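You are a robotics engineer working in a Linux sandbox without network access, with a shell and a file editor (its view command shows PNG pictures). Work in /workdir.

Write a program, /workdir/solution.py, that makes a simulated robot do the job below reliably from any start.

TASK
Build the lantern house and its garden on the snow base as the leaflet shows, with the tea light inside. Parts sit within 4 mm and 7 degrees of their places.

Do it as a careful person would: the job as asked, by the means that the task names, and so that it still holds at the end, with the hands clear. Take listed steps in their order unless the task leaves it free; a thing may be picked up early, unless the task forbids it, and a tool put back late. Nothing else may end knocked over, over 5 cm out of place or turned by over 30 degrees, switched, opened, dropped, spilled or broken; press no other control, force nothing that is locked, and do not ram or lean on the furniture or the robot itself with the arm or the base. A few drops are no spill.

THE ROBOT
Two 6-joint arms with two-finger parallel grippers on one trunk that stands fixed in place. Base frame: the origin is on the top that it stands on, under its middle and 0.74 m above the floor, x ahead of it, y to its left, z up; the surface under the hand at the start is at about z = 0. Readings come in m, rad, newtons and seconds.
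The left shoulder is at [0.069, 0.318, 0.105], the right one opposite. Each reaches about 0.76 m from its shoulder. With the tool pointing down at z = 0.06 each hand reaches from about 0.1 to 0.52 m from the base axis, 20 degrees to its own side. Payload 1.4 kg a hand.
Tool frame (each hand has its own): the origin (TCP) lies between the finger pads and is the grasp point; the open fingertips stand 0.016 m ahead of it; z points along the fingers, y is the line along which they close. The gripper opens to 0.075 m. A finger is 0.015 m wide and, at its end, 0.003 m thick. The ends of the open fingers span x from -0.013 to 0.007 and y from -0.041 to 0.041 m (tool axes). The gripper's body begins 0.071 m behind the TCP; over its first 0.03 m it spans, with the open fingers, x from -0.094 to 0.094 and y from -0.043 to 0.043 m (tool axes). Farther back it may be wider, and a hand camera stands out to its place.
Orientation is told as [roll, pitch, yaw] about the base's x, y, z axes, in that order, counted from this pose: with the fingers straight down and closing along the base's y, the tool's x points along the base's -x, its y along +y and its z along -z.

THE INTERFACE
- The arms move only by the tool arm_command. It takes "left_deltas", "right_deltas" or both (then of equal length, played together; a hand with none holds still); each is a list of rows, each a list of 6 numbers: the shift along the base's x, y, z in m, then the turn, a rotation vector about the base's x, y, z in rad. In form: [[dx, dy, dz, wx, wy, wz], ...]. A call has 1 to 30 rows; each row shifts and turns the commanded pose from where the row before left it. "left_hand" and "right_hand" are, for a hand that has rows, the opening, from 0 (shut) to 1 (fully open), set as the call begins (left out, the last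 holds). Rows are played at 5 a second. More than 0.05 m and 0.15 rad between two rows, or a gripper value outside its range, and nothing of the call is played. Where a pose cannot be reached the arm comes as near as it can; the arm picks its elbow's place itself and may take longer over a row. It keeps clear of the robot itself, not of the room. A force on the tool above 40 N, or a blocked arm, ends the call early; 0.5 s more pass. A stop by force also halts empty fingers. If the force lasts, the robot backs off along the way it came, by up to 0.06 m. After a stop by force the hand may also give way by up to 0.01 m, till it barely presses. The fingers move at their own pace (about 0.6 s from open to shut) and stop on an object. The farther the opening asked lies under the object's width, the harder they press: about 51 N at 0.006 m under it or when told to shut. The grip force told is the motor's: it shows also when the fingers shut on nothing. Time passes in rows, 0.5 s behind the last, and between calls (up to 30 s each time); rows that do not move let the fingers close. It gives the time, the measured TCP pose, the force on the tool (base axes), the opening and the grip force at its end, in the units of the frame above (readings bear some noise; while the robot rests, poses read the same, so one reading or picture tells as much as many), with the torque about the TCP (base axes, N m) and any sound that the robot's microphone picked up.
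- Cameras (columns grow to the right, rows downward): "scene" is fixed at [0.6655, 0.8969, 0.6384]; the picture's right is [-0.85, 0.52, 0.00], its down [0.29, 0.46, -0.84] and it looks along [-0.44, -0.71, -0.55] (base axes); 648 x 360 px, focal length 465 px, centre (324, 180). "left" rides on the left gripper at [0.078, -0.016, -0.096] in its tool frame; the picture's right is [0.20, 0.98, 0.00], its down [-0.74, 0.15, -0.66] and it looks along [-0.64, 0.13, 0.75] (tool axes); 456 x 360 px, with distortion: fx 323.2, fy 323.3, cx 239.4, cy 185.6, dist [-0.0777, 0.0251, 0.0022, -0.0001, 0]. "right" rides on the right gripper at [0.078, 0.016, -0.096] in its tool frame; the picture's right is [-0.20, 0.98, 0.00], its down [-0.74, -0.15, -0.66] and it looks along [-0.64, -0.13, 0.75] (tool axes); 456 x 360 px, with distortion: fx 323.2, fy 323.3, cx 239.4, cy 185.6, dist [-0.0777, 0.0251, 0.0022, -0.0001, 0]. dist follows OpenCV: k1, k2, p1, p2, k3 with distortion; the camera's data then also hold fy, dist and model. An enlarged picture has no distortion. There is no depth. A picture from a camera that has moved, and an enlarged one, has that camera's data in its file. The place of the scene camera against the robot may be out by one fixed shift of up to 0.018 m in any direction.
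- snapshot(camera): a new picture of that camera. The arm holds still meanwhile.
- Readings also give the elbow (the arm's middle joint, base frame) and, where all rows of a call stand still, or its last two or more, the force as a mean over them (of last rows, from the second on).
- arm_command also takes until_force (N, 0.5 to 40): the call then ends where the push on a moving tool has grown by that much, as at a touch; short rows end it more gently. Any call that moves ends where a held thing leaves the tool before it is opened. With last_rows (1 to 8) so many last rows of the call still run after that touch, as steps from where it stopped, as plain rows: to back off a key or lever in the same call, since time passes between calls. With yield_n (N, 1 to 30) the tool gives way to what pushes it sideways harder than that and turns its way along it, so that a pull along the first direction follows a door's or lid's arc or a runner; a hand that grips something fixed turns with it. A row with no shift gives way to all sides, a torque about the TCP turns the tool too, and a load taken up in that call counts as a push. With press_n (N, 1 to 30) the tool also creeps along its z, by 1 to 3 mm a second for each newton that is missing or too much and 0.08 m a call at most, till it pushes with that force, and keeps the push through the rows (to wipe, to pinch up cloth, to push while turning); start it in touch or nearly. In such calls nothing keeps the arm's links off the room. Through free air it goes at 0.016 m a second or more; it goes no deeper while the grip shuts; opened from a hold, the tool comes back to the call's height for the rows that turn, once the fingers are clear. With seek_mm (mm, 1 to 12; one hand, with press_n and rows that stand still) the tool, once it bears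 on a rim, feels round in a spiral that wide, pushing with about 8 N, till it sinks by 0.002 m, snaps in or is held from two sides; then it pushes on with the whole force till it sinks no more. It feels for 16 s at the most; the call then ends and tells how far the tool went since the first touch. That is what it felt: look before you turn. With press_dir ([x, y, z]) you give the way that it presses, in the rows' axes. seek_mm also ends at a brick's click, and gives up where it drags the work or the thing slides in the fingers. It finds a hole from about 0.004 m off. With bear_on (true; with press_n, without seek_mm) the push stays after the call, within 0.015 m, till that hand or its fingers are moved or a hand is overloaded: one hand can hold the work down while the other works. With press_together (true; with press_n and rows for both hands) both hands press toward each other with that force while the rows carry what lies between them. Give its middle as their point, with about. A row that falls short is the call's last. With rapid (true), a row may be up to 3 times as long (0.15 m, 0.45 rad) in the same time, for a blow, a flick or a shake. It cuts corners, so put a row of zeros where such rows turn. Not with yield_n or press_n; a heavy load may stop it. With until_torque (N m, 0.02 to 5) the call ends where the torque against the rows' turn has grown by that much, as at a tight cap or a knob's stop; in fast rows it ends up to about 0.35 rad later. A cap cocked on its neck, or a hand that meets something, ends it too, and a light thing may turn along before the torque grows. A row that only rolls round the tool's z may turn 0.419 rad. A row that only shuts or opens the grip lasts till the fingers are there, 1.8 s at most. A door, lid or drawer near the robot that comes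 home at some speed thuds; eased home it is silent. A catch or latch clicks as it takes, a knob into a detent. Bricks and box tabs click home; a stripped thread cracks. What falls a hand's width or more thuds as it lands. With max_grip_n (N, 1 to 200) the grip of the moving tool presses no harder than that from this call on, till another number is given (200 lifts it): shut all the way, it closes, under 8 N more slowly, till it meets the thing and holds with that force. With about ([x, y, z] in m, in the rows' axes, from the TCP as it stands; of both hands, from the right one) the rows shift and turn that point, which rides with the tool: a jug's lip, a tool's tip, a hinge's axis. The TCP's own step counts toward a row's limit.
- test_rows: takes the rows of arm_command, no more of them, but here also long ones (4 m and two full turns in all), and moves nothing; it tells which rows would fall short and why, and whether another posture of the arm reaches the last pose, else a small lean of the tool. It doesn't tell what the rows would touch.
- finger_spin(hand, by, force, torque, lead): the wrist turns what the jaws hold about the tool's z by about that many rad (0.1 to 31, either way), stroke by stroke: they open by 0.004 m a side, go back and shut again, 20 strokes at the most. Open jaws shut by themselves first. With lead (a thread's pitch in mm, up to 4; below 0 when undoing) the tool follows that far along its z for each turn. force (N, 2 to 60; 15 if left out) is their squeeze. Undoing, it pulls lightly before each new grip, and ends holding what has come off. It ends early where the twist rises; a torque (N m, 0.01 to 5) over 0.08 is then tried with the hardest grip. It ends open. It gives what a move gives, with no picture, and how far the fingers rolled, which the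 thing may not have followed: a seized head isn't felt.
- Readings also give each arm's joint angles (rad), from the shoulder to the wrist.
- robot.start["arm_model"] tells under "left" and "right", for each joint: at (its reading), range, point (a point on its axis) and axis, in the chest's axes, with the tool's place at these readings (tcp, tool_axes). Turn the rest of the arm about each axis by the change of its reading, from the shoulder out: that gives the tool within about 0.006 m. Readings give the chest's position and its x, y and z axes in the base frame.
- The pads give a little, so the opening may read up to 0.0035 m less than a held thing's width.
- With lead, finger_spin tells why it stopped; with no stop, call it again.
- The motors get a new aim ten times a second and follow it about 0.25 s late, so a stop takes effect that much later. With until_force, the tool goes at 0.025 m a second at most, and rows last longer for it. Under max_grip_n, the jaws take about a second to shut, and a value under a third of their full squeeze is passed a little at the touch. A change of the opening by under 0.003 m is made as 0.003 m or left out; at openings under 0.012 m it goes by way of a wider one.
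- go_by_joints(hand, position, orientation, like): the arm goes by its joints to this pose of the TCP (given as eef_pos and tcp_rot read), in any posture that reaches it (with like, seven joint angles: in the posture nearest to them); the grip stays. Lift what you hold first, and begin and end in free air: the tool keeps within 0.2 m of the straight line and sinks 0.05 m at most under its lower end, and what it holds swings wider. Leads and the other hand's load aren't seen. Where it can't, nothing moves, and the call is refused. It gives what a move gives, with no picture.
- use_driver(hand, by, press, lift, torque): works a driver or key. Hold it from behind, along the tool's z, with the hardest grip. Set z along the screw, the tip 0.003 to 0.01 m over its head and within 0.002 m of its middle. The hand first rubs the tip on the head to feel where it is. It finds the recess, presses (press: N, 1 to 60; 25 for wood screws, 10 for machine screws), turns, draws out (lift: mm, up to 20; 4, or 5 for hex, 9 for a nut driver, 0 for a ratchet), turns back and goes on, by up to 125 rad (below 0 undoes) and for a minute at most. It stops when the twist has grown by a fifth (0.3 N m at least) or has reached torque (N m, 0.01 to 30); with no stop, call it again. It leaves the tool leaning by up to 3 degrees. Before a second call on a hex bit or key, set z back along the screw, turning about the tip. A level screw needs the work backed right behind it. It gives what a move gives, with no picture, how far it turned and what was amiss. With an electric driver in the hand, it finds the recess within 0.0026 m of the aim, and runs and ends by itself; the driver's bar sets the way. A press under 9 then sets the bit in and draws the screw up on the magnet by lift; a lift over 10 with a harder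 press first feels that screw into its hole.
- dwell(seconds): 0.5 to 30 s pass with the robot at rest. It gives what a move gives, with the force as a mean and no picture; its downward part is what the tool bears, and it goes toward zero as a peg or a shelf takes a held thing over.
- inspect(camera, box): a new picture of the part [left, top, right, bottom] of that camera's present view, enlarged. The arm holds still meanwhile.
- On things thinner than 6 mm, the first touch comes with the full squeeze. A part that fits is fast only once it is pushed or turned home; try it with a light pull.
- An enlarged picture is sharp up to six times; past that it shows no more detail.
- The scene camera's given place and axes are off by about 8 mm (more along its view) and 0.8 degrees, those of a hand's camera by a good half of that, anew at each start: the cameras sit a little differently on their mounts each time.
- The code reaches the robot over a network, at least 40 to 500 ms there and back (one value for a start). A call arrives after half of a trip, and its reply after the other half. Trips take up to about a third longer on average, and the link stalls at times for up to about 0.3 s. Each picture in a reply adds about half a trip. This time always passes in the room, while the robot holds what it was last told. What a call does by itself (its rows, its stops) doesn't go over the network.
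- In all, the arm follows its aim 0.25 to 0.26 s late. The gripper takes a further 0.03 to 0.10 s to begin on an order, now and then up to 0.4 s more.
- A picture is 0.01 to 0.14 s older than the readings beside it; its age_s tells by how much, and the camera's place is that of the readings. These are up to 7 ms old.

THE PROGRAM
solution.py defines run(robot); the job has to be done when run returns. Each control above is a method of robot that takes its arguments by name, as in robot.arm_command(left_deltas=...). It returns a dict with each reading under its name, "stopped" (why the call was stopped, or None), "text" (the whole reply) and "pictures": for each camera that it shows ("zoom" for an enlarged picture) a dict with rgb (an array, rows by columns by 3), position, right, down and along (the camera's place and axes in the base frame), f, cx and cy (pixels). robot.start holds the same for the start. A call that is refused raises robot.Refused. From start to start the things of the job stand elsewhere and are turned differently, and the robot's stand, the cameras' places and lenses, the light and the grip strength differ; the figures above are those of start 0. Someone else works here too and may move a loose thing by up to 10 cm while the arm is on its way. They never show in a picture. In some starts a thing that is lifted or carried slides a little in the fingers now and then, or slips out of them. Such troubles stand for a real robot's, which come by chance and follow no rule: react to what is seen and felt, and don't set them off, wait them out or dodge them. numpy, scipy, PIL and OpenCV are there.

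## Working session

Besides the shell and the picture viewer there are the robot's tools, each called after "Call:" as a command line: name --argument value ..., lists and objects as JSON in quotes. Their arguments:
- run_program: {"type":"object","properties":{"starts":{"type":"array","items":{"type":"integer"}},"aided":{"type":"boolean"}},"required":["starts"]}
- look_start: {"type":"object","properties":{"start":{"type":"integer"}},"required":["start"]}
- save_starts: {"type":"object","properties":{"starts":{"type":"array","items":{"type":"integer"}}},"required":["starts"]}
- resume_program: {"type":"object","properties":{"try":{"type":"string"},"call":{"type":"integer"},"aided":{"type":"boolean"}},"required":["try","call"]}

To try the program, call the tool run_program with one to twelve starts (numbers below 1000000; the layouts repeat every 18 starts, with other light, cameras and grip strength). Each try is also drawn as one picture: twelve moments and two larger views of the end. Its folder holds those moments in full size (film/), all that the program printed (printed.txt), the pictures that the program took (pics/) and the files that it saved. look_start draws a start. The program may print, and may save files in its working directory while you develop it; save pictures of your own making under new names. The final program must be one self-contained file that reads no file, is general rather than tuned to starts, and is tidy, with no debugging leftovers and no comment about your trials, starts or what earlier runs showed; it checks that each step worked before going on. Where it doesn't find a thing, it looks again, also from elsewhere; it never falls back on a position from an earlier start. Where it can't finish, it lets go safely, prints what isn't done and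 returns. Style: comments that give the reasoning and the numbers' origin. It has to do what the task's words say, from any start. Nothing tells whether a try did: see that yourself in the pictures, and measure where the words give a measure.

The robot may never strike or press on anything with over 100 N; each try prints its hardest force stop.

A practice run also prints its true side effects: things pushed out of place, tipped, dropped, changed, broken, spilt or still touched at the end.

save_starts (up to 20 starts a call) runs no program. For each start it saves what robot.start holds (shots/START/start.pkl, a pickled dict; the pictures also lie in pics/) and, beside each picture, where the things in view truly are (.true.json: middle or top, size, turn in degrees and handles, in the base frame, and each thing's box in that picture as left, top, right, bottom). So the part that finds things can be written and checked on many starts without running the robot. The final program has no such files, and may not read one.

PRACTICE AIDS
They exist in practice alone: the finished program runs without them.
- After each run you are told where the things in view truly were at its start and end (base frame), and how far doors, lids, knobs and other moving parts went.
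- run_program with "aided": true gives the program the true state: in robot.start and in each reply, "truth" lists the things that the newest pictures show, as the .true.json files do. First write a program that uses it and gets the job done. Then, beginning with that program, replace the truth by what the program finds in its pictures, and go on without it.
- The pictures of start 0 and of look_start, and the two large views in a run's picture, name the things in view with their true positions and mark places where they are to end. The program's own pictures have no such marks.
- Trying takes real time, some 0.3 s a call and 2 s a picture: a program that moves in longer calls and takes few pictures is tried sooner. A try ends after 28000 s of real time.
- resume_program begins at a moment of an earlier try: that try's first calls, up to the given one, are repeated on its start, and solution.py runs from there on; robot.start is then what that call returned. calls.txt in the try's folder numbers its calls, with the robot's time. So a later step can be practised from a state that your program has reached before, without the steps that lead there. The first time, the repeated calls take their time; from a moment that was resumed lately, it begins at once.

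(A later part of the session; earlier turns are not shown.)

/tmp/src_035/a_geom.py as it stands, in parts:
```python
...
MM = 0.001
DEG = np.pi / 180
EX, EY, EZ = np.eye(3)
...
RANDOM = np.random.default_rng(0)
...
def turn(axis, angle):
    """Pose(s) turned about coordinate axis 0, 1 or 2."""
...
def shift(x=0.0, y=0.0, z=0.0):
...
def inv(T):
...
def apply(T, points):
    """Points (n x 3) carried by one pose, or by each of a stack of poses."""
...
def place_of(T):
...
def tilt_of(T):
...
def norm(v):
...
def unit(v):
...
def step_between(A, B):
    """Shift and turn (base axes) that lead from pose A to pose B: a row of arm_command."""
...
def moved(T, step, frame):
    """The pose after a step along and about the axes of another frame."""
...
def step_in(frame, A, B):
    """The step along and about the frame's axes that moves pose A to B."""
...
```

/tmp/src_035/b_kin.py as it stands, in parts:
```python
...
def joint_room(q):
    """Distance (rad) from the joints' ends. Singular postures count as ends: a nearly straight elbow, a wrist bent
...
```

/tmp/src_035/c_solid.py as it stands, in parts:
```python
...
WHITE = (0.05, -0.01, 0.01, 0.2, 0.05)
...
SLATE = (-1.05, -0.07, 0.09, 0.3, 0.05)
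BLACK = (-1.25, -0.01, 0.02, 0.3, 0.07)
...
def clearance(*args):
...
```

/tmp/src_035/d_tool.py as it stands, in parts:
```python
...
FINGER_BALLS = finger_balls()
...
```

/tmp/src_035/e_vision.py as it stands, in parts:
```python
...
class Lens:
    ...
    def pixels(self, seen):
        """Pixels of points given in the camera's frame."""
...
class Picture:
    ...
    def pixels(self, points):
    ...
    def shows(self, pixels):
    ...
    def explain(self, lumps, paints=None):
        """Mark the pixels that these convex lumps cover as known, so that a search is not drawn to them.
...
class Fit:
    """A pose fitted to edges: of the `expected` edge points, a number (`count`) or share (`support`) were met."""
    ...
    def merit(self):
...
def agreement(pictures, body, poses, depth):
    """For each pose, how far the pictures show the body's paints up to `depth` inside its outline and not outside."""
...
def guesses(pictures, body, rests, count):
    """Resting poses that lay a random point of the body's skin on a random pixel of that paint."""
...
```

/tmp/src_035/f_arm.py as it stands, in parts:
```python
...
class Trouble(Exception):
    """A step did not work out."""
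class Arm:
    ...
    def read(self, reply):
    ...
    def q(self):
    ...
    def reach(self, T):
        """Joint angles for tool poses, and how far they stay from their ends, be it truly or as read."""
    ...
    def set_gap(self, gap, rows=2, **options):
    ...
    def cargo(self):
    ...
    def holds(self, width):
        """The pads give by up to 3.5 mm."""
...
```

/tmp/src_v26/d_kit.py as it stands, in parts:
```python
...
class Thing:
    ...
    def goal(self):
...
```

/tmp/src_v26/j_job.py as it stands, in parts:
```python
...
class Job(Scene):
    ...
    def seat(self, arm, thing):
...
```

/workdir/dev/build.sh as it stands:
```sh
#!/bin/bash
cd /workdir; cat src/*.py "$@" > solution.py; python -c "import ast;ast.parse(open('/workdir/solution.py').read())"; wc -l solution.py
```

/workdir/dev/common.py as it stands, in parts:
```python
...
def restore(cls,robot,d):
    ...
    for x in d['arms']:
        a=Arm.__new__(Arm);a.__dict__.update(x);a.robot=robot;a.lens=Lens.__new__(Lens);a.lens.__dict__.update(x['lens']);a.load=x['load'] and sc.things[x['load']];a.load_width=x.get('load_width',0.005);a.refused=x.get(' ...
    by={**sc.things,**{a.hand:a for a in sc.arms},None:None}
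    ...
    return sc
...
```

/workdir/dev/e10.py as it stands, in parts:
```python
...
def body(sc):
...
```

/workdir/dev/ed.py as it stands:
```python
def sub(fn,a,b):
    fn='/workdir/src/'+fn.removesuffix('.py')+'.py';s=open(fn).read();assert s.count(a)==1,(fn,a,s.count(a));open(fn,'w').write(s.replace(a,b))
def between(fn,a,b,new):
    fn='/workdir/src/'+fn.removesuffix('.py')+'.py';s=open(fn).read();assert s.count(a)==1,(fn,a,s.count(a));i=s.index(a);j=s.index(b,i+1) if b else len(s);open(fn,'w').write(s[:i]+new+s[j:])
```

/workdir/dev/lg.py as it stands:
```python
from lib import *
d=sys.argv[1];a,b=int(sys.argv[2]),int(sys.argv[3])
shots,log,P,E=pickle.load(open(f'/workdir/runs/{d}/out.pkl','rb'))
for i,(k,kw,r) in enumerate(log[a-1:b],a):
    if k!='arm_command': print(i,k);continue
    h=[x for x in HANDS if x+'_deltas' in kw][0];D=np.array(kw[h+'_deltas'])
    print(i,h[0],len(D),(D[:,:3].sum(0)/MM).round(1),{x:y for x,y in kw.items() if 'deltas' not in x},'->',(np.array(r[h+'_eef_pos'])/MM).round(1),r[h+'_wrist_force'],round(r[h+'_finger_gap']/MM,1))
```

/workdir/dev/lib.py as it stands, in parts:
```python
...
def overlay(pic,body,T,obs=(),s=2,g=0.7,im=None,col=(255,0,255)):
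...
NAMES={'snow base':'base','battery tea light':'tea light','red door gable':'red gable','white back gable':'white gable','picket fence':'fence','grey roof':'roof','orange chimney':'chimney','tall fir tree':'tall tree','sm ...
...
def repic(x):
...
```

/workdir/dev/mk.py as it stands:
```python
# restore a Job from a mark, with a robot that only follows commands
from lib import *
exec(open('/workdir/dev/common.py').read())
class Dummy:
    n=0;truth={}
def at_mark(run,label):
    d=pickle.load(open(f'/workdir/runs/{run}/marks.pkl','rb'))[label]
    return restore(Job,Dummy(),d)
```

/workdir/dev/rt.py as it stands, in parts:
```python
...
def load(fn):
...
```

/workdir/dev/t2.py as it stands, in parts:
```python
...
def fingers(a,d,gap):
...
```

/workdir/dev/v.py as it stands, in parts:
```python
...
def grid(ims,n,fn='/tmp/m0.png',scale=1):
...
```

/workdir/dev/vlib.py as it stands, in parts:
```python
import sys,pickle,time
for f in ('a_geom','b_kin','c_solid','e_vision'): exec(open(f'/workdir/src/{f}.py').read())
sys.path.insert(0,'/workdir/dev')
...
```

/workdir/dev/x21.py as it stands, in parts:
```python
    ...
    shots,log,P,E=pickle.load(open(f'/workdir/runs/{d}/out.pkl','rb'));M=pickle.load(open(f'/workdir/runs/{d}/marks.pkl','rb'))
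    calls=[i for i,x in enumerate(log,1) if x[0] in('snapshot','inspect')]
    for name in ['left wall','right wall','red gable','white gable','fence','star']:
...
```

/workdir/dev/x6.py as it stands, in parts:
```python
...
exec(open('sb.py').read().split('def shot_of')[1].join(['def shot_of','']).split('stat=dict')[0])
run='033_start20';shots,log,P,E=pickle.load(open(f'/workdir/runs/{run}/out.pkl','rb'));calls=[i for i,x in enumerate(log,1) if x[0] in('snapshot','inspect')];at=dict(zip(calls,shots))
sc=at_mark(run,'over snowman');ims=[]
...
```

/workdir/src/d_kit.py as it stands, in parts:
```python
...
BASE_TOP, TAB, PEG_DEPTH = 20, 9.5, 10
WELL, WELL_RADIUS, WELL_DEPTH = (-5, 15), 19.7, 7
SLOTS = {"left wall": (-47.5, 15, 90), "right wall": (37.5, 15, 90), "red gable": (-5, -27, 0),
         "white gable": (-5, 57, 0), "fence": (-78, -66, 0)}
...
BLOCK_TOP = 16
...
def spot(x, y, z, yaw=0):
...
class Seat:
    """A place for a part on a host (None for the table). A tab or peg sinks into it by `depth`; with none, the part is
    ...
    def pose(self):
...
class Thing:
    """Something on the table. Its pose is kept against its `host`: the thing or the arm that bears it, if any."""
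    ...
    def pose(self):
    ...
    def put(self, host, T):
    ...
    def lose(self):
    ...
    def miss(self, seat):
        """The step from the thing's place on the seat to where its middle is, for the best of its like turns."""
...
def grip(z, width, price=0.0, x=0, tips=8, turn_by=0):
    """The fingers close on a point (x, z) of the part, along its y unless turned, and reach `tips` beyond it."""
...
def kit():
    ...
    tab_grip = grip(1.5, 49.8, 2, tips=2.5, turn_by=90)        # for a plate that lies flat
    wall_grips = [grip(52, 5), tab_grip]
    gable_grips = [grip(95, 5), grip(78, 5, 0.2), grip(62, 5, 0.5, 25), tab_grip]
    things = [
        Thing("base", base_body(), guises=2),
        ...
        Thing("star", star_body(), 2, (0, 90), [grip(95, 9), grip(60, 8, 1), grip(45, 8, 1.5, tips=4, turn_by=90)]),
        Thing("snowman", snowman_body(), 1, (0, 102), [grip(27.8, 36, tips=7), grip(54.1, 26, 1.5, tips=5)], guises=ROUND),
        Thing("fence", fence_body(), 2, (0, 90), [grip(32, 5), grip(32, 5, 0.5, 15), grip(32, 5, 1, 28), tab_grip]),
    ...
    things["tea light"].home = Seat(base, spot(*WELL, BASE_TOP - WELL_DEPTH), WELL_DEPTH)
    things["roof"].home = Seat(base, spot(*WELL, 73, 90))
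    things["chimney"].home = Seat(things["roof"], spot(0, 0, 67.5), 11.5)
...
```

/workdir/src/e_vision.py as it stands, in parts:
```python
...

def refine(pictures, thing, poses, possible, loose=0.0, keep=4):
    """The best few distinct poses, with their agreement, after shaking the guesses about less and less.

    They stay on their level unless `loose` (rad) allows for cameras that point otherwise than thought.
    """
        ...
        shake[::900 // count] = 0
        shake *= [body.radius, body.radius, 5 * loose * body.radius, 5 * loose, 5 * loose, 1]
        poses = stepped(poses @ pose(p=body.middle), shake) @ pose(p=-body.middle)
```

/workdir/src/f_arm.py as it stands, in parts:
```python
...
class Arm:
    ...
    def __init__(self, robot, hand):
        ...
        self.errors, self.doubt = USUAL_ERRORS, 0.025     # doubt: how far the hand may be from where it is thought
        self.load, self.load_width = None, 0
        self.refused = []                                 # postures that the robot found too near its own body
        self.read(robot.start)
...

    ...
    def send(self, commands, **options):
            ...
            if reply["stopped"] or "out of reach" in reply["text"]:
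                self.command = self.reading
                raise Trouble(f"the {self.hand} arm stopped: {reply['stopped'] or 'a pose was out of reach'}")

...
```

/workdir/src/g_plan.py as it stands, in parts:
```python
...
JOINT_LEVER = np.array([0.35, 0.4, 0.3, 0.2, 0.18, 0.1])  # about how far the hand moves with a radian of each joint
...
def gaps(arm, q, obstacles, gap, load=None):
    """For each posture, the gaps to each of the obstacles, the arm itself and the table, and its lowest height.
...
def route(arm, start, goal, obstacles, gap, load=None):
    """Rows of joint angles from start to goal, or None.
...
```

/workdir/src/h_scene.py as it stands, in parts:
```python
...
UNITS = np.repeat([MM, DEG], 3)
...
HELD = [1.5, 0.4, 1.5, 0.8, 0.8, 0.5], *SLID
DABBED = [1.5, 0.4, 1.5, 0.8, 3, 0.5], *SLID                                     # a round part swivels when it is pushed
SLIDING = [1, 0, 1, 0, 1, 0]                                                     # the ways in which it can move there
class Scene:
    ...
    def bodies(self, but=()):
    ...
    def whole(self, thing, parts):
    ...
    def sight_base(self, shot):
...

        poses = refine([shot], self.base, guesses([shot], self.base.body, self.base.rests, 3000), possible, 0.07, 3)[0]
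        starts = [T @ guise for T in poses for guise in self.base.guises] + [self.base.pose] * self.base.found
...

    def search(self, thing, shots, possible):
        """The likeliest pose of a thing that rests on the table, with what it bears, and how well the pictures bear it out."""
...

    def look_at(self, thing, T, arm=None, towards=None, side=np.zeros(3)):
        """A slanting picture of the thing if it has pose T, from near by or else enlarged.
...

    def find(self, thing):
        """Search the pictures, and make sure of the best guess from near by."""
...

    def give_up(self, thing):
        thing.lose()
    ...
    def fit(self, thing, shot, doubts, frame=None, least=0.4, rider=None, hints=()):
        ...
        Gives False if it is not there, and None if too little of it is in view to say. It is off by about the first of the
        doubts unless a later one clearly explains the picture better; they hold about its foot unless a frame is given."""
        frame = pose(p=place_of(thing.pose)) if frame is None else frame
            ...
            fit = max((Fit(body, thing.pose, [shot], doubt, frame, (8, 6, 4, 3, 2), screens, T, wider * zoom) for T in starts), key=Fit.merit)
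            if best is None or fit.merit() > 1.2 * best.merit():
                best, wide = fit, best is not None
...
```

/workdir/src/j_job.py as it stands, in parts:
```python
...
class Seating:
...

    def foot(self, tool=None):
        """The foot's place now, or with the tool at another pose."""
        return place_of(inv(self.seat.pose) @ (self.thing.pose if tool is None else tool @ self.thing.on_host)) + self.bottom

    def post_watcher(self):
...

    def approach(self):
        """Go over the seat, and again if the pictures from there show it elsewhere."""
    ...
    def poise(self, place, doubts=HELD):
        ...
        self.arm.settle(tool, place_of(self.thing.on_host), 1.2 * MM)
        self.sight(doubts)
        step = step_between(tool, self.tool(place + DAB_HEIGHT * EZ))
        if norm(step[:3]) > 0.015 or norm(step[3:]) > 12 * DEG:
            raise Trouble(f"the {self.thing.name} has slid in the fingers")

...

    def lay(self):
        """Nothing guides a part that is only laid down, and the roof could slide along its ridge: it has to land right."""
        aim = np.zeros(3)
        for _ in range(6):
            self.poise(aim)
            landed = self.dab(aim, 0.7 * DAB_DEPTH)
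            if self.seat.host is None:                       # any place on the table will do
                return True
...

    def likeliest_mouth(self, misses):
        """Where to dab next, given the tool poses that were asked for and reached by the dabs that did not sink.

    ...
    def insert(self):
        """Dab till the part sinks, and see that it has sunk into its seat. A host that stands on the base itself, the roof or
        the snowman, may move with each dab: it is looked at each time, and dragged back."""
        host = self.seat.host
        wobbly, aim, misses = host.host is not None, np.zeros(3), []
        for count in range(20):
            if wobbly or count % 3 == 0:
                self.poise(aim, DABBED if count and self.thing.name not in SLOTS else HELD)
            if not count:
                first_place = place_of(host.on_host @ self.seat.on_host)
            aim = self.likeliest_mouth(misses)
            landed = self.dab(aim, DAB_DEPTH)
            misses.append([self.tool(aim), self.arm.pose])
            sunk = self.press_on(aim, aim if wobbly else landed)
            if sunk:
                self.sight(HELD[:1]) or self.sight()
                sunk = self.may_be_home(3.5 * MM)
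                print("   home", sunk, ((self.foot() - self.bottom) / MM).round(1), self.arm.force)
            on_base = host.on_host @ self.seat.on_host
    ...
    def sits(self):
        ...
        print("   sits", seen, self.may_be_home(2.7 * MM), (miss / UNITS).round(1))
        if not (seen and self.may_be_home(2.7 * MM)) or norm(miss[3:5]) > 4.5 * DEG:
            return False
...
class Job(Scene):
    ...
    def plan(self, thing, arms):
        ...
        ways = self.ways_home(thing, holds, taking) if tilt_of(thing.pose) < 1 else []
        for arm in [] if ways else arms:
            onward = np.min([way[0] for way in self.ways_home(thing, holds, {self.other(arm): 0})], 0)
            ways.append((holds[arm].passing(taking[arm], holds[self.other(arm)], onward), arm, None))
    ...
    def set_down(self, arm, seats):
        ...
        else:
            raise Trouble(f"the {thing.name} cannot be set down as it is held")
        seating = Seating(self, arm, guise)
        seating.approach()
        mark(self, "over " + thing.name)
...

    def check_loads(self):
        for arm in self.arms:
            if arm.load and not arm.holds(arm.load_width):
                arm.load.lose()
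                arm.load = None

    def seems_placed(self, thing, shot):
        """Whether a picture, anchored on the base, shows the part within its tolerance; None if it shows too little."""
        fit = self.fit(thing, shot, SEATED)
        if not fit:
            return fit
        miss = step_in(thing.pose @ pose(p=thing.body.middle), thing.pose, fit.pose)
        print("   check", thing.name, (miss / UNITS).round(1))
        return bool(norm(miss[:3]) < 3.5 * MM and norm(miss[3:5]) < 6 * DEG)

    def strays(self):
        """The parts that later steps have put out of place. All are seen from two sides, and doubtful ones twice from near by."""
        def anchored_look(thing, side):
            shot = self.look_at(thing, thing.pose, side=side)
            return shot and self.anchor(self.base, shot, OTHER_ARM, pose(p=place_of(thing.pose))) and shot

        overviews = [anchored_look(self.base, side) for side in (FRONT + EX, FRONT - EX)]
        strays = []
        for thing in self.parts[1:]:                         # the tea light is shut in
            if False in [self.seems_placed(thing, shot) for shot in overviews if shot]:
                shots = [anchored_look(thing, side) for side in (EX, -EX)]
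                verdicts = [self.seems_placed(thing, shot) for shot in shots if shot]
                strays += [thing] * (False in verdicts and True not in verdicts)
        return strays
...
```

```bash
cd /workdir/dev; cp -r ../src ../src_037; python - <<'E'
from ed import *
# ---- A: the roof is inserted
sub('d_kit','things["roof"].home = Seat(base, spot(*WELL, 73, 90))','things["roof"].home = Seat(base, spot(*WELL, 73, 90), 7)   # blocks under its slopes sink between the gables')
between('j_job','    def lay(self):','    def likeliest_mouth','''    def lay(self):
        """Any place on the table will do."""
        self.poise(np.zeros(3))
        self.dab(np.zeros(3), 0.7 * DAB_DEPTH)
        return True

''')
sub('j_job','''    def foot(self, tool=None):
        """The foot's place now, or with the tool at another pose."""
        return place_of(inv(self.seat.pose) @ (self.thing.pose if tool is None else tool @ self.thing.on_host)) + self.bottom
''','''    def foot(self, T=None):
        """The foot's place now, or with the part at another pose."""
        return place_of(inv(self.seat.pose) @ (self.thing.pose if T is None else T)) + self.bottom
''')
sub('j_job','given the tool poses that were asked for','given the poses that were asked for')
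sub('j_job','misses.append([self.tool(aim), self.arm.pose])','misses.append([self.tool(aim) @ self.thing.on_host, self.thing.pose])')
sub('j_job','''        """Dab till the part sinks, and see that it has sunk into its seat. A host that stands on the base itself, the roof or
        the snowman, may move with each dab: it is looked at each time, and dragged back."""
        host = self.seat.host
        wobbly, aim, misses = host.host is not None, np.zeros(3), []
        for count in range(20):
            if wobbly or count % 3 == 0:
                self.poise(aim, DABBED if count and self.thing.name not in SLOTS else HELD)
''','''        """Dab till the part sinks, and see that it has sunk into its seat.

        All but the plates may swivel in the fingers with each dab. A host that stands on the base itself, the roof or the
        snowman, may move with each too, and is dragged back."""
        host, swivels = self.seat.host, self.thing.name not in SLOTS
        wobbly, aim, misses = host.host is not None, np.zeros(3), []
        for count in range(20):
            if swivels or count % 3 == 0:
                self.poise(aim, DABBED if count and swivels else HELD)
''')
sub('j_job','''                self.sight(HELD[:1]) or self.sight()
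                sunk = self.may_be_home(3.5 * MM)
''','''                self.sight(HELD[:1]) or self.sight()
                sunk = self.may_be_home(3.5 * MM) and not self.caught()
''')
sub('j_job','''    def approach(self):''','''    def caught(self):
        """Whether this is the roof with one end still on a gable, which tilts its ridge by 5 degrees."""
        return self.thing.name == "roof" and abs(self.thing.miss(self.seat)[4]) > 3 * DEG

    def approach(self):''')
sub('j_job','or norm(miss[3:5]) > 4.5 * DEG:','or norm(miss[3:5]) > 4.5 * DEG or self.caught():')
# ---- C: wide fits have to be plain
sub('h_scene','if best is None or fit.merit() > 1.2 * best.merit():','if best is None or fit.merit() > 1.2 * best.merit() and fit.support > 0.6 and fit.count > enough:')
sub('h_scene','unless a later one clearly explains the picture better;','unless a later one explains the picture well, and better;')
# ---- D
sub('d_kit','grip(54.1, 26, 1.5, tips=5)','grip(54.1, 26, 2.5, tips=5)')
# ---- B: tumbled things
sub('d_kit','''    wall_grips = [grip(52, 5), tab_grip]
    gable_grips = [grip(95, 5), grip(78, 5, 0.2), grip(62, 5, 0.5, 25), tab_grip]
''','''    corner_grip = grip(12, 5, 3, 27)                           # for one that has fallen and leans on something
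    wall_grips = [grip(20 + 32, 5), grip(52, 5, 2, 27), corner_grip, tab_grip]
    gable_grips = [grip(95, 5), grip(78, 5, 0.2), grip(62, 5, 0.5, 25), corner_grip, tab_grip]
'''.replace('20 + 32','52'))
sub('e_vision','''def refine(pictures''','''def tumbles(thing, count=3000):
    """Ways in which a fallen thing may lie or lean, with its lowest point on the table or on a board."""
    T = pose(Rotation.random(count, RANDOM).as_matrix())
    T[::3] = RANDOM.choice(thing.rests, len(T[::3]))
    return shift(z=RANDOM.choice([0, BLOCK_TOP, BASE_TOP], count) * MM - apply(T, thing.body.dots)[..., 2].min(1)) @ T


def refine(pictures''')
sub('e_vision','They stay on their level unless `loose` (rad) allows for cameras that point otherwise than thought.','They stay on their level unless `loose` lets them rise and tilt, at 1 as freely as they shift and turn.')
sub('e_vision','shake *= [body.radius, body.radius, 5 * loose * body.radius, 5 * loose, 5 * loose, 1]','shake *= [body.radius, body.radius, loose * body.radius, loose, loose, 1]')
sub('h_scene','possible, 0.07, 3)[0]','possible, 0.35, 3)[0]')
between('h_scene','    def search(self','    def look_at','''    def search(self, thing, shots, possible, rests=None, poses=None):
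        """The likeliest pose of a thing, with what it bears, and how well the pictures bear it out.

        It rests on the table, unless other rests or whole poses are given to start from."""
        borne, loose = self.borne(thing), rests is not None or poses is not None
        for shot in shots:
            shot.known = shot.table.copy()
            shot.explain(shot.robot_lumps, (BLACK, SLATE, WHITE))
            for t in self.things.values():
                if t.found and t is not thing and t not in borne:
                    shot.explain([apply(t.pose, lump) for lump in t.body.lumps], None if t.printed else t.body.paints)
        sought = Thing(thing.name, self.whole(thing, borne), guises=2) if borne else thing
        if poses is None:
            poses = guesses(shots, sought.body, rests if loose else sought.rests, 3000 * (1 + 4 * loose))
        poses = refine(shots, sought, poses, possible, loose, 3 + 2 * loose)[0]
        if len(sought.guises) == 2 > len(sought.turns):
            poses = (poses[:2, None] @ sought.guises).reshape(-1, 4, 4)
        best, doubt = (None, 0), [0.01] * 3 + [0.2] * 3 if loose else [0.02, 0.02, 0.002, 0.01, 0.01, 0.2]
        for T in poses:
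            fit = Fit(sought.body, T, shots, doubt, reaches=(8, 6, 4, 3), obstacles=self.bodies([thing, *borne]))
            score = fit.support * agreement(shots, sought.body, fit.pose[None], 0.1 * sought.body.radius)[0]
            if score > best[1]:
                best = fit.pose, score
        return best

''')
E
cat > x22.py <<'E'
# offline: tumbled search on the pictures after an emulated drop
from mk import *
run,name=sys.argv[1:3]
shots,log,P,E=pickle.load(open(f'/workdir/runs/{run}/out.pkl','rb'));M=pickle.load(open(f'/workdir/runs/{run}/marks.pkl','rb'))
calls=[i for i,x in enumerate(log,1) if x[0] in('snapshot','inspect')]
sc=at_mark(run,name);t=sc.things[name];n0=int([l for l in open(f'/workdir/runs/{run}/printed.txt') if l.startswith('DROP '+name)][0].split()[-1])
inv_names={v:k for k,v in NAMES.items()};tn=inv_names['wall' if 'wall' in name else name]
def truth(c):
    for k,kw,r in log[c-1::-1]:
        xs=[x for x in r.get('truth',[]) if x['name']==tn]
        if xs: return max(xs,key=lambda x:x['tilt'])
ks=[k for k,c in enumerate(calls[:len(shots)]) if c>n0+2][:14]
x=truth(calls[ks[3]]);c=np.array(x['centre']);print('truth',c,x['tilt'],x['yaw'])
t.lose();ps=[]
for k in ks:
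    p=repic(shots[k]);p.robot_lumps=[];p.call=calls[k]
    if p.shows(p.pixels(c[None]))[0]:
        ps.append(p);print(calls[k],shots[k][6],round(norm(place_of(p.pose)-c),2),round(p.lens.focal[0]),unit(place_of(p.pose)-c).round(1))
ps.sort(key=lambda p:norm(place_of(p.pose)-c)/p.lens.focal[0])
a=ps[0];b=max(ps[1:5],key=lambda p:norm(unit(place_of(p.pose)-c)-unit(place_of(a.pose)-c)));two=[a,b];print(a.call,b.call)
obs=sc.bodies([t])
def possible(T):
    dots=apply(T,t.body.dots)
    return (norm(dots.mean(1)-c)<0.05)&(dots[...,2].min(1)>-0.006)&(clearance(dots,np.zeros(len(t.body.dots)),obs)>-0.006)
ims=[]
for rests in (None,tumbles(t),tumbles(t),tumbles(t)):
    t0=time.time();T,s=sc.search(t,two,possible,rests)
    if T is None: print('none');continue
    print(round(s,2),((apply(T,(t.body.middle*[0,0,1])[None])[0]-c)/MM).round(),round(tilt_of(T)/DEG),round(time.time()-t0,1))
for p in two: ims.append(overlay(p,t.body,T,obs,s=1.2))
grid(ims,2)
E
sed -n 1,20p lib.py; ./build.sh 2>&1 | tail -2; cd /workdir; dev/build.sh; cd dev; export OMP_NUM_THREADS=1; python x22.py 036_start57 fence; python x22.py 036_start59 'tea light'; python x22.py 036_start77 'left wall';  python x22.py 036_start83 'red gable'
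```

```text
import sys,pickle,time,glob,os
for _f in sorted(glob.glob('/workdir/src/*.py')): exec(compile(open(_f).read(),_f,'exec'))
sys.path.insert(0,'/workdir/dev')
from v import grid,gam
from layouts import layout
np.set_printoptions(precision=4,suppress=True,linewidth=170)
cam_T=camera_pose
def overlay(pic,body,T,obs=(),s=2,g=0.7,im=None,col=(255,0,255)):
    if im is None: im=cv2.resize(gam(pic.rgb,g),None,fx=s,fy=s,interpolation=cv2.INTER_CUBIC)
    o=Outline(pic,body,T,obs,2);px,cr=o.pixels,o.creases
    for p,c in zip(px,cr): cv2.circle(im,tuple(np.round(((p+.5)*s-.5)*16).astype(int)),12,(0,255,255) if c else col,-1,cv2.LINE_AA,4)
    return im
NAMES={'snow base':'base','battery tea light':'tea light','red door gable':'red gable','white back gable':'white gable','picket fence':'fence','grey roof':'roof','orange chimney':'chimney','tall fir tree':'tall tree','small fir tree':'small tree','wooden snowman':'snowman','star post':'star','black top hat':'hat','garden block':'garden block','wall block':'rack','lantern house leaflet':'leaflet'}
def true_poses(L):
    P={NAMES[t['name']]:standing(*t['centre'][:2],t['foot_top_z'][0],t['yaw']*DEG) for t in L if t['name'] in NAMES}
    if 'rack' not in P: P['rack']=P['white gable']@spot(0,-105,-6.5)
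    for n,y in RACK_SLOTS.items():
        if n not in P: P[n]=P['rack']@spot(0,y,6.5)
    if 'leaflet' not in P: P['leaflet']=standing(0.645,P['base'][1,3],0,-np.pi/2)
    return P
2364 solution.py
2364 solution.py
truth [0.157 0.156 0.022] 180 30.0
136 left 0.32 323 [ 0.  -0.1  1. ]
140 left 0.28 323 [-0.3 -0.5  0.8]
142 left 0.28 323 [-0.5 -0.3  0.8]
145 right 0.39 323 [ 0.1 -0.7  0.7]
147 right 0.28 323 [ 0.4 -0.4  0.8]
149 right 0.34 323 [-0.1 -0.8  0.5]
151 right 0.28 323 [-0.4 -0.5  0.8]
155 right 0.29 323 [-0.  -0.6  0.8]
140 147
0.11 [ 1.  3. -3.] 0 1.1
0.27 [0. 4. 1.] 178 2.0
0.26 [0. 4. 1.] 178 2.0
0.17 [2. 3. 7.] 171 2.0
truth [0.334 0.248 0.039] 0 123.0
112 left 0.33 323 [-0.3  0.3  0.9]
116 left 0.34 323 [-0.8  0.2  0.6]
118 left 0.3 323 [-0.8  0.   0.6]
120 left 0.35 323 [-0.5  0.7  0.5]
125 right 0.45 323 [-0.2 -0.9  0.3]
129 right 0.45 323 [-0.2 -0.9  0.4]
138 right 0.29 323 [-0.2 -0.5  0.8]
140 right 0.24 323 [-0.3 -0.8  0.5]
140 112
none
0.29 [-13.  11.  -0.] 1 0.8
0.28 [-13.  11.  -0.] 1 0.8
0.27 [-13.  11.  -0.] 1 0.8
truth [0.366 0.419 0.04 ] 92 26.0
185 left 0.29 323 [-0.6 -0.2  0.8]
187 left 0.23 323 [-0.5 -0.2  0.9]
190 left 0.19 323 [-0.5 -0.2  0.8]
199 right 0.53 666 [-0.1 -0.9  0.3]
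203 right 0.53 679 [-0.1 -1.   0.3]
190 203
0.04 [-19.  13.  -4.] 1 0.7
0.07 [-31.   8.   1.] 28 1.0
0.06 [-34.   5.   6.] 89 1.0
0.07 [-18. -15. -13.] 169 0.9
truth [0.372 0.281 0.052] 120 -17.0
134 left 0.28 323 [-0.7  0.4  0.5]
138 left 0.44 323 [-0.6  0.7  0.4]
142 left 0.36 323 [-0.4 -0.6  0.7]
149 right 0.51 323 [-0.8 -0.3  0.5]
155 right 0.61 323 [-0.6 -0.7  0.4]
134 155
0.01 [ 47. -23.   7.] 0 0.5
0.1 [  3. -15.   7.] 44 1.1
0.21 [3. 2. 2.] 119 1.1
0.1 [ -2. -12.  11.] 81 1.0
```

```bash
cd /workdir/dev; export OMP_NUM_THREADS=1; python - <<'E'
s=open('x22.py').read()
s=s.replace("two=[a,b];print(a.call,b.call)","two=[a,b]\nif len(sys.argv)>3: two=[p for p in ps if str(p.call) in sys.argv[3:]]")
s=s.replace("        ps.append(p);print(","        ps.append(p);0 and print(")
s=s[:s.index("ims=[]")]+'''R=[]
for k in range(12):
    T,s=sc.search(t,two,possible,tumbles(t))
    if T is not None: R.append((s,T))
R.sort(key=lambda r:-r[0])
print(' | '.join('%.2f %d %d'%(s,norm(apply(T,(t.body.middle*[0,0,1])[None])[0]-c)/MM,tilt_of(T)/DEG) for s,T in R))
grid([overlay(p,t.body,R[0][1],obs,s=1.2) for p in two],2)
import shutil;shutil.copy('/tmp/m0.png','/tmp/t_%s.png'%run[-2:])
'''
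open('x22.py','w').write(s)
E
python x22.py 036_start57 fence 140 147;  python x22.py 036_start77 'left wall' 185 187;  python x22.py 036_start83 'red gable' 134 142; python x22.py 036_start59 'tea light' 112 120; python - <<'E'
import cv2,numpy as np
cv2.imwrite('/tmp/m1.png',cv2.resize(np.vstack([np.hstack([cv2.imread(f'/tmp/t_{s}.png') for s in r]) for r in ((57,77),(83,59))]),None,fx=0.75,fy=0.75,interpolation=cv2.INTER_AREA))
E
```

```text
truth [0.157 0.156 0.022] 180 30.0
0.27 4 178 | 0.27 4 178 | 0.26 4 178 | 0.19 3 170 | 0.18 14 159 | 0.18 4 171 | 0.18 8 125 | 0.17 7 170 | 0.16 6 168 | 0.15 8 15 | 0.15 11 167 | 0.15 8 13
truth [0.366 0.419 0.04 ] 92 26.0
0.20 21 91 | 0.20 21 91 | 0.18 21 86 | 0.16 20 102 | 0.16 20 1 | 0.16 20 1 | 0.16 20 1 | 0.16 20 1 | 0.16 20 1 | 0.16 20 1 | 0.15 33 71 | 0.14 20 72
truth [0.372 0.281 0.052] 120 -17.0
0.19 8 119 | 0.19 8 119 | 0.19 8 119 | 0.18 8 119 | 0.11 11 45 | 0.11 12 111 | 0.11 14 125 | 0.11 10 45 | 0.08 33 64 | 0.07 20 89 | 0.07 22 64 | 0.07 14 52
truth [0.334 0.248 0.039] 0 123.0
0.26 17 2 | 0.26 17 2 | 0.25 17 2 | 0.25 17 2 | 0.25 17 2 | 0.24 17 2 | 0.24 17 2 | 0.23 17 2 | 0.22 17 2 | 0.22 17 2 | 0.22 17 2 | 0.22 17 2
```

View /tmp/m1.png

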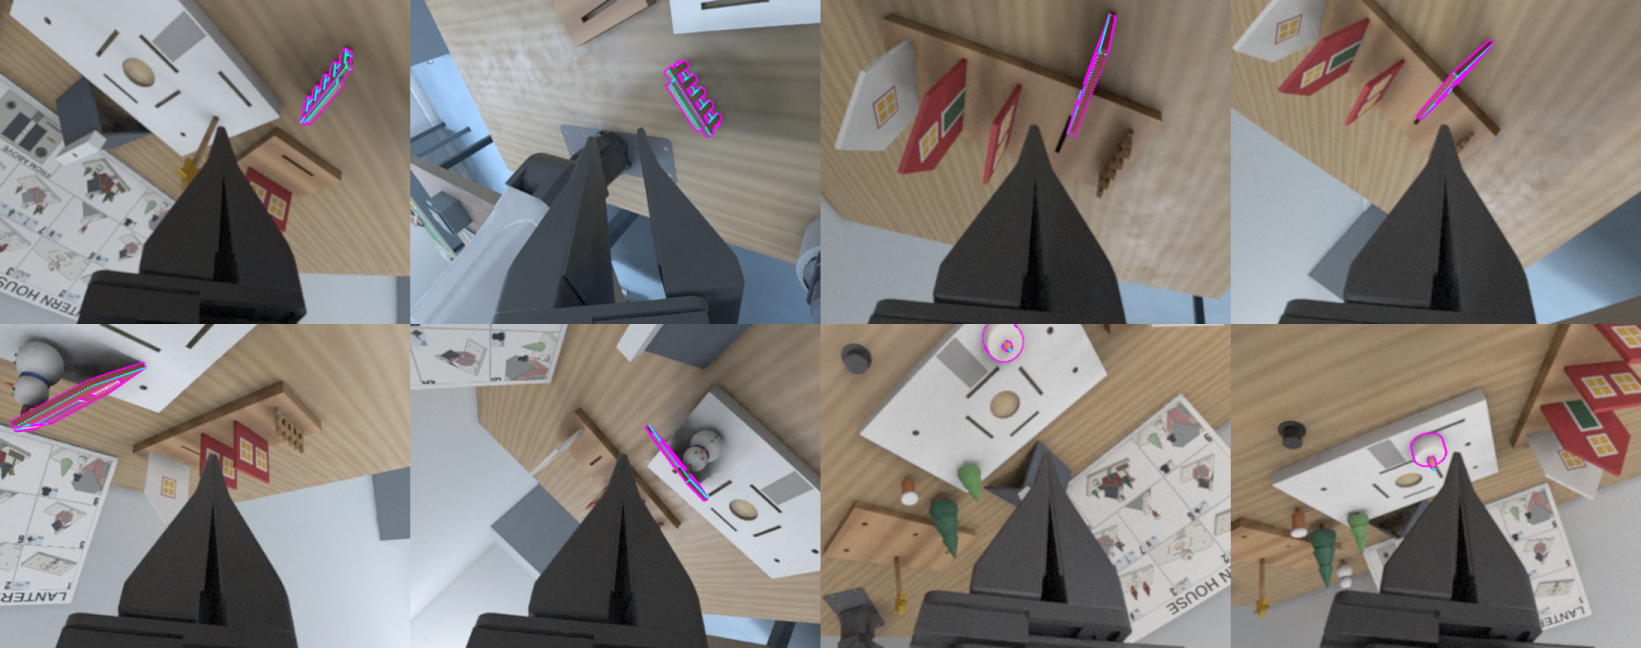

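```bash
cd /workdir/dev; export OMP_NUM_THREADS=1; python - <<'E'
from ed import *
between('h_scene','    def find(self, thing):','    def give_up','''    def search_fallen(self, thing, shots, possible, tries):
        """The same for a part that may lie or lean anyhow. One try in three finds such a pose; the table is likelier."""
        def free(T):
            dots = apply(T, thing.body.dots)
            room = np.minimum(dots[..., 2].min(1), clearance(dots, np.zeros(dots.shape[1]), others))
            return possible(T) & (room > -7 * MM)

        others = self.bodies([thing, *self.missing()])
        found = [self.search(thing, shots, free, tumbles(thing)) for _ in range(tries)]
        return max([self.search(thing, shots, possible)] + [(T, 0.9 * score) for T, score in found], key=lambda each: each[1])

    def find(self, thing):
        """Search the pictures, and make sure of the best guess from near by; from two sides, if it may have fallen."""
        def near(T):
            return norm(place_of(T) - place_of(guess)) < thing.body.radius * (1 + fallen) + 0.03

        fallen = bool(thing.grips and thing.placed)
        guess, score = self.search_fallen(thing, self.shots, self.within_reach, 3 * fallen)
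        shot = score > 0.02 and self.look_at(thing, guess)
        if not shot:
            return False
        s0 = score
        T, score = self.search_fallen(thing, [shot], near, 4 * fallen)
        s1 = score
        if fallen and score > 0.1:
            second = self.look_at(thing, T, shot.arm, shot.q, unit(np.cross(EZ, place_of(shot.pose) - place_of(T))) @ T[:3, :3])
            T, score = self.search_fallen(thing, [shot, second] if second else [shot], near, 8)
        print("find", thing.name, round(s0, 2), round(s1, 2), round(score, 2), T is not None and (place_of(T).round(3), round(tilt_of(T) / DEG)))
        if score > 0.12:
            thing.put(None, T)
        return thing.found

''')
between('j_job','    def check_loads(self):','    def seems_placed','''    def check_loads(self):
        """The fingers shut when their load slips. It has then fallen, unless they have caught it again."""
        for arm in self.arms:
            thing = arm.load
            if thing and (arm.slipped or not arm.holds(arm.load_width)):
                arm.load, arm.slipped = None, False
                arm.set_gap(0, 6)
                if arm.gap > 1.5 * MM:
                    self.regain(arm, thing)
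                else:
                    thing.pose = shift(z=-apply(thing.pose, thing.body.dots)[:, 2].min()) @ thing.pose
                    thing.lose()

    def regain(self, arm, thing):
        """Find how far the thing has slid and swung, given that it touches both fingers."""
        def pinched(T):
            return np.all([np.abs(clearance(apply(inv(T) @ tool, balls[:, :3]), balls[:, 3], [(thing.body, np.eye(4), 0)])) < 2 * MM
                           for balls in (finger, finger * [1, -1, 1, 1])], 0)

        arm.load, arm.load_width = thing, arm.gap + MM
        tool, finger, shot = arm.pose, FINGER_BALLS + [0, arm.load_width / 2, 0, 0], self.look(arm)
        slides = RANDOM.normal(size=(4, 3000, 6)) * [15, 0, 25, 0, 35, 0] * UNITS
        T = max((self.search(thing, [shot], pinched, poses=each) for each in moved(thing.pose, slides, tool)), key=lambda each: each[1])[0]
        if T is not None:
            print("  regain", (step_in(tool, thing.pose, T) / UNITS).round())
            thing.pose = moved(thing.pose, step_in(tool, thing.pose, T) * SLIDING, tool)

''')
sub('f_arm','self.load, self.load_width = None, 0\n','self.load, self.load_width, self.slipped = None, 0, False\n')
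sub('f_arm','''                self.command = self.reading
                raise''','''                self.command, self.slipped = self.reading, "left the tool" in reply["text"]
                raise''')
sub('j_job','''            self.sight(doubts)
''' if 0 else '''        self.sight(doubts)
        step = step_between(tool, self.tool(place + DAB_HEIGHT * EZ))
        if norm(step[:3]) > 0.015 or norm(step[3:]) > 12 * DEG:
''','''        self.sight(doubts)
        step = step_between(tool, self.tool(place + DAB_HEIGHT * EZ))
        if norm(step[:3]) > 0.015 or norm(step[3:]) > 12 * DEG or not self.arm.holds(self.arm.load_width):
''')
sub('j_job','''        for arm in [] if ways else arms:
''','''        for arm in [] if any(np.isfinite(way[0]).any() for way in ways) else arms:
''')
sub('j_job','''        else:
            raise Trouble(f"the {thing.name} cannot be set down as it is held")
''','''        else:
            thing.target = None                              # it has to change hands
            raise Trouble(f"the {thing.name} cannot be set down as it is held")
''')
s=open('common.py').read()
s=s.replace("a.refused=x.get('refused',[]);","a.refused=x.get('refused',[]);a.slipped=False;")
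open('common.py','w').write(s)
E
cat > x23.py <<'E'
from mk import *
run='037_start54'
shots,log,P,E=pickle.load(open(f'/workdir/runs/{run}/out.pkl','rb'))
calls=[i for i,x in enumerate(log,1) if x[0] in('snapshot','inspect')]
sc=at_mark(run,'tall tree');t=sc.things['tall tree'];arm=sc.arms[0];ims=[]
g=shots[calls.index(329)];T0=g[4]@g[10][-1][1]
arm.read(log[333][2]);on=inv(arm.pose)@T0
for c in (337,339,343,347):
    x=shots[calls.index(c)];p=repic(x);p.robot_lumps=[];arm.reading=x[9];arm.gap=x[8];t.host,t.on_host=arm,on
    sc.look=lambda a:p
    t0=time.time();sc.regain(arm,t)
    tr=[y for y in log[c-1][2]['truth'] if 'tall' in y['name']][0]
    print(c,((apply(t.pose,(t.body.middle*[0,0,1])[None])[0]-tr['centre'])/MM).round(),round(tilt_of(t.pose)/DEG),tr['tilt'],round(time.time()-t0,1))
    ims.append(overlay(p,t.body,t.pose,s=1))
grid(ims,4)
E
python x23.py
```

```text
  regain [-2.  1. 23. -3.  0.  6.]
337 [12. -2. -1.] 46 45 1.7
  regain [-2.  1. 23. -1.  0.  0.]
339 [13. -1. -1.] 39 39 1.7
  regain [-10.  -0.  34.  -2.  -1.   8.]
343 [ 19. -11.  -4.] 42 40 1.6
  regain [-5.  1. 28. -0.  1. -3.]
347 [14. -5.  2.] 46 45 1.6
```

View /tmp/m0.png

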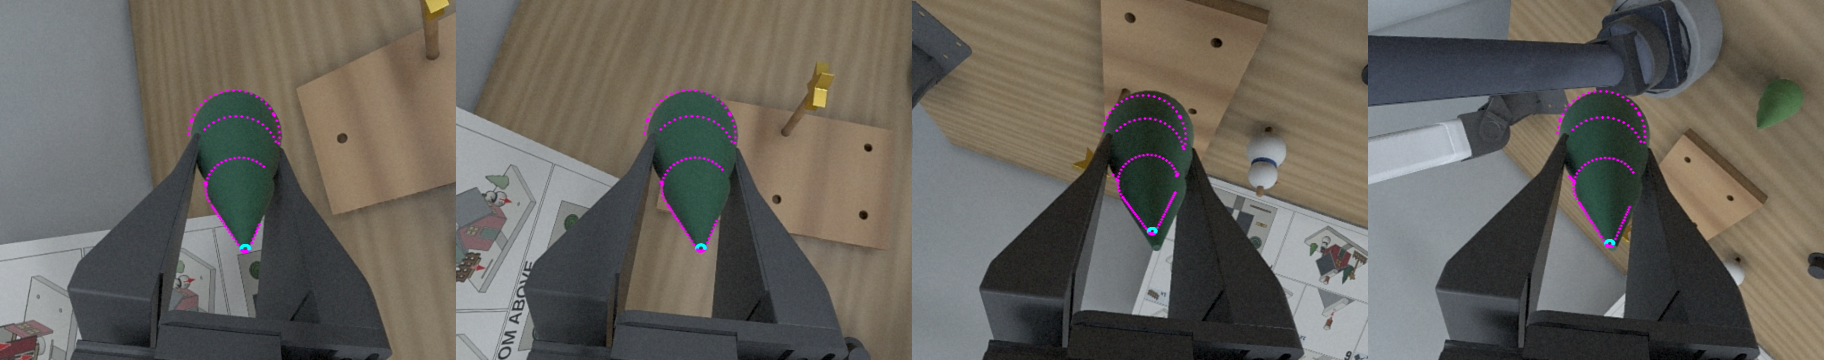

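```bash
cd /workdir; awk '/# mark chimney/{on=1} /# mark over chimney/{on=0} on' runs/037_start54/printed.txt | cut -c1-260; cd dev; python lg.py 037_start54 236 275 | cut -c1-120
```

```text
# mark chimney 233 167
  plan left 2.7 0 -20 
   track l chimney  0.87 87 [-3.7 -1.7 -0.2] [-0.1  0.1 -0.2]
  plan left 2.0 0 -20 
   track l chimney  0.82 82 [ 4.2 -1.2  1.8] [-0.2  0.2  0. ]
  ! 241 None ["left hand out of reach, approached as far as the arm can: row 4 (row 4: the arm would meet the robot's body; short by 0.004 m and 0.0 rad)"]
the left arm stopped: a pose was out of reach; trying again
  plan left 3.3 0 -15 
   track l chimney  0.77 73 [-0.6  2.  -1. ] [-0.3  0.   0. ]
  plan left 4.1 0 35 
   track l chimney  0.76 51 [-1.5  0.2 -0.5] [-0.1 -0.1  0. ]
  ! 250 None ["left hand out of reach, approached as far as the arm can: row 9 (row 9: the arm would meet the robot's body; short by 0.003 m and 0.0 rad)"]
the left arm stopped: a pose was out of reach; trying again
  plan left 6.2 0 40 
   track l chimney  0.75 51 [-1.3 -0.1 -0.4] [ 0.   0.1 -0.1]
  plan left 6.1 0 40 
   track l chimney  0.84 58 [ 1.8 -0.3  0. ] [-0.   0.2 -0. ]
  WATCH 264 chimney (array([0.033, 0.16 , 0.021]), 0) -> [0.033 0.159 0.021] 4 -120.0
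  grip [-0.2  2.  -1.3 -0.2 -1.3  0.9] gap 19.1 20.8
the left arm finds no free way; trying again
the left arm finds no free way; trying again
the left arm finds no free way; trying again
the left arm finds no free way; trying again
the left arm finds no free way; trying again
  watch 152 0.77 0.44 0.44 [-0.39  0.5  -0.78] 0.36
   track l base  0.9 96 [-1.1 -1.6 -1. ] [-0.   0.1  0.2]
   track r base  0.87 122 [-4.5 -0.7 -3. ] [-0.1  0.1  0.4]
   track r chimney  0.8 44 [-2.2  2.   3.8] [ 1.5  2.6 -0. ]
   track l chimney  0.72 21 [ 0.2  0.1 -0.6] [-0.  0. -0.]
   fused [-1.5  0.4  3.9  0.9  2.2  0.1] [-0.6  1.8 -0.7  0.6  0.4 -0.1] 2.1
   = foot [-4.   2.9 29.2] true-est [ 1.  0. -0.] tilt 4 4.0
   track l base  0.93 79 [-1.5 -0.5  0.3] [ 0.   0.1 -0.4]
   track r base  0.81 110 [ 0.3 -0.   0.2] [-0. -0. -0.]
   track r chimney  0.73 16 [-1.6  0.3  0.2] [ 0.4  0.7 -0. ]
   track l chimney  0.62 20 [-0.3  0.2  0.2] [-0.1 -0.   0. ]
   fused [-1.5  0.1  0.2  0.1  0.5 -0. ] [-0.1  0.1 -0.   0.3  0.2  0. ] 0.6
   = foot [-4.6  3.2 20.3] true-est [ 0. -0. -0.] tilt 3 3.5
236 l 4 [-4.5  2.5 -4.7] {} -> [ 82.9 200.1 149.9] [0.6, 0.1, 0.2] 29.6
237 snapshot
238 l 1 [0. 0. 0.] {'left_hand': 0.4373333333333334} -> [ 82.  200.3 149.4] [0.5, -0.6, 0.3] 32.6
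239 l 25 [-48.  -14.4 -59.3] {} -> [ 33.5 185.5  91.2] [-0.2, 0.0, -0.1] 32.6
240 snapshot
241 l 9 [ 11.1 -13.9 -43.1] {} -> [ 40.4 181.   78.2] [-2.2, 0.6, 1.4] 32.6
242 l 2 [0. 0. 0.] {} -> [ 40.9 181.2  77.2] [-0.6, -0.3, -0.7] 32.6
243 l 3 [0. 0. 0.] {'left_hand': 0.4373333333333334} -> [ 40.9 181.2  77.2] [-0.9, 0.1, 1.0] 32.6
244 l 8 [-7.4 13.8 46.2] {} -> [ 32.2 195.4 120.1] [0.5, -1.4, -0.5] 32.6
245 l 11 [-38.5  -5.1  29.3] {} -> [ -4.2 189.1 150.6] [-0.1, 0.8, -0.5] 32.6
246 snapshot
247 l 1 [0. 0. 0.] {'left_hand': 0.4373333333333334} -> [ -4.2 189.  150.6] [-0.6, 0.9, -0.1] 32.6
248 l 29 [ 27.5 -33.5 -60.2] {} -> [ 23.  156.1  93. ] [0.1, -1.0, 0.2] 32.6
249 snapshot
250 l 9 [ 23.6   8.1 -38. ] {} -> [ 42.6 163.4  58.5] [-0.1, -0.7, 0.4] 32.6
251 l 2 [0. 0. 0.] {} -> [ 42.6 163.5  58.5] [-0.5, 0.3, 0.3] 32.6
252 l 3 [0. 0. 0.] {'left_hand': 0.4373333333333334} -> [ 42.6 163.5  58.5] [-0.1, 0.9, -0.2] 32.6
253 l 8 [-26.7  -8.1  39.4] {} -> [ 17.6 157.3  94.9] [-1.3, -0.7, -0.1] 32.6
254 l 14 [22.6  0.5 47.2] {} -> [ 40.1 154.9 145.8] [0.1, -0.2, 0.5] 32.6
255 snapshot
256 l 1 [0. 0. 0.] {'left_hand': 0.4373333333333334} -> [ 40.2 155.  145.9] [-0.1, -0.6, -1.1] 32.6
257 l 14 [-23.3  -1.  -54.5] {} -> [ 17.3 155.7  90.2] [0.2, 0.3, -0.1] 32.6
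258 snapshot
259 l 8 [ 30.1   8.4 -35.1] {} -> [ 46.7 162.6  56.1] [0.5, 0.5, 0.6] 32.6
260 l 8 [ 1.6  0.4 -1.9] {} -> [ 48.3 163.3  54.9] [-0.3, -0.4, -0.9] 32.6
261 l 8 [-1.   0.2 -1. ] {} -> [ 47.6 162.9  54.2] [0.2, 0.8, -0.2] 32.6
262 l 8 [-0.5  0.5 -0.4] {} -> [ 46.4 162.1  54.2] [-0.8, 1.1, 0.2] 32.6
263 l 8 [ 0.3  1.1 -0.5] {} -> [ 46.5 161.6  54.2] [-1.2, 0.2, -0.5] 32.6
264 l 6 [0. 0. 0.] {'left_hand': 0.0, 'max_grip_n': 40} -> [ 46.4 161.6  54. ] [0.3, 0.7, 0.2] 19.1
265 l 7 [ 0.3  1.1 26.7] {} -> [ 46.7 162.5  80.8] [-0.9, -0.5, -1.2] 19.1
266 l 29 [313.9  93.5   7.5] {} -> [362.4 256.3  91.6] [0.0, 0.4, 0.7] 19.1
267 r 24 [  68.9  218.5 -550.2] {} -> [360.3 -32.5 173.8] [0.0, 0.2, -0.1] 75.0
268 snapshot
269 inspect
270 l 8 [ 0.1 -1.9 -3.1] {} -> [361.3 255.3  85. ] [-0.8, 0.8, -0.7] 19.1
271 snapshot
272 inspect
273 l 4 [ -0.4  -0.4 -13.9] {} -> [360.9 254.4  72.1] [2.0, -2.0, -0.5] 19.1
274 l 8 [ 0. -0.  0.] {} -> [360.5 255.   71.2] [0.1, 0.0, 0.5] 19.1
275 l 9 [-0.7  1.9 -1.6] {} -> [360.  257.2  69.8] [-0.1, -1.4, 0.1] 19.1
```

```bash
cd /workdir/dev; export OMP_NUM_THREADS=1; cat > x24.py <<'E'
from mk import *
run='037_start54'
shots,log,P,E=pickle.load(open(f'/workdir/runs/{run}/out.pkl','rb'))
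sc=at_mark(run,'chimney');t=sc.things['chimney'];arm=sc.arms[0];M=at_mark(run,'over chimney')
arm.read(log[264][2]);t.host,t.on_host=arm,M.things['chimney'].on_host;arm.load=t;arm.load_width=0.0208;arm.refused=M.arms[0].refused
sc.arms[1].read(log[264][2])
print('q',arm.q,joint_room(arm.q),[round(norm((arm.q-r)*JOINT_LEVER),3) for r in arm.refused])
g,low=gaps(arm,arm.q[None],sc.obstacles(arm),arm.gap,arm.cargo());print((g[0]/MM).round(),low)
gs=sc.best_guise(arm,t.home);se=Seating(sc,arm,gs);goal=arm.reach(raised(arm,se.tool(se.bottom)))[0];print(goal)
g,low=gaps(arm,goal[None],sc.obstacles(arm),arm.gap,arm.cargo());print((g[0]/MM).round(),low)
ok=[];t0=time.time()
for k in range(8):
    r=route(arm,arm.q,goal,sc.obstacles(arm),arm.gap,arm.cargo());ok.append(None if r is None else len(r))
print(ok,time.time()-t0)
E
python x24.py
```

```text
q [ 2.2983  0.0895  2.2181  1.3521  1.9625 -0.4352] 0.18394176886502733 [0.389, 0.035]
[ 23.  40.  40.  40.  40.  40.  40.  40.  40.  40.  40.  40.  40.  40.  40.  40.  40.  40.  40.  40.  40.  40.  40.  40.  40.  40.  19.  37. 369.  15.] [0.0315]Traceback (most recent call last):
  File "/workdir/dev/x24.py", line 9, in <module>
    gs=sc.best_guise(arm,t.home);se=Seating(sc,arm,gs);goal=arm.reach(raised(arm,se.tool(se.bottom)))[0];print(goal)
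                                                                                 ~~~~~~~^^^^^^^^^^^
  File "/workdir/src/j_job.py", line 35, in tool
    return self.seat.pose @ pose(p=foot - self.bottom) @ self.guise @ inv(self.thing.on_host)
           ~~~~~~~~~~~~~~~~~~~~~~~~~~~~~~~~~~~~~~~~~~~~^~~~~~~~~~~~
ValueError: matmul: Input operand 1 does not have enough dimensions (has 0, gufunc core with signature (n?,k),(k,m?)->(n?,m?) requires 1)
```

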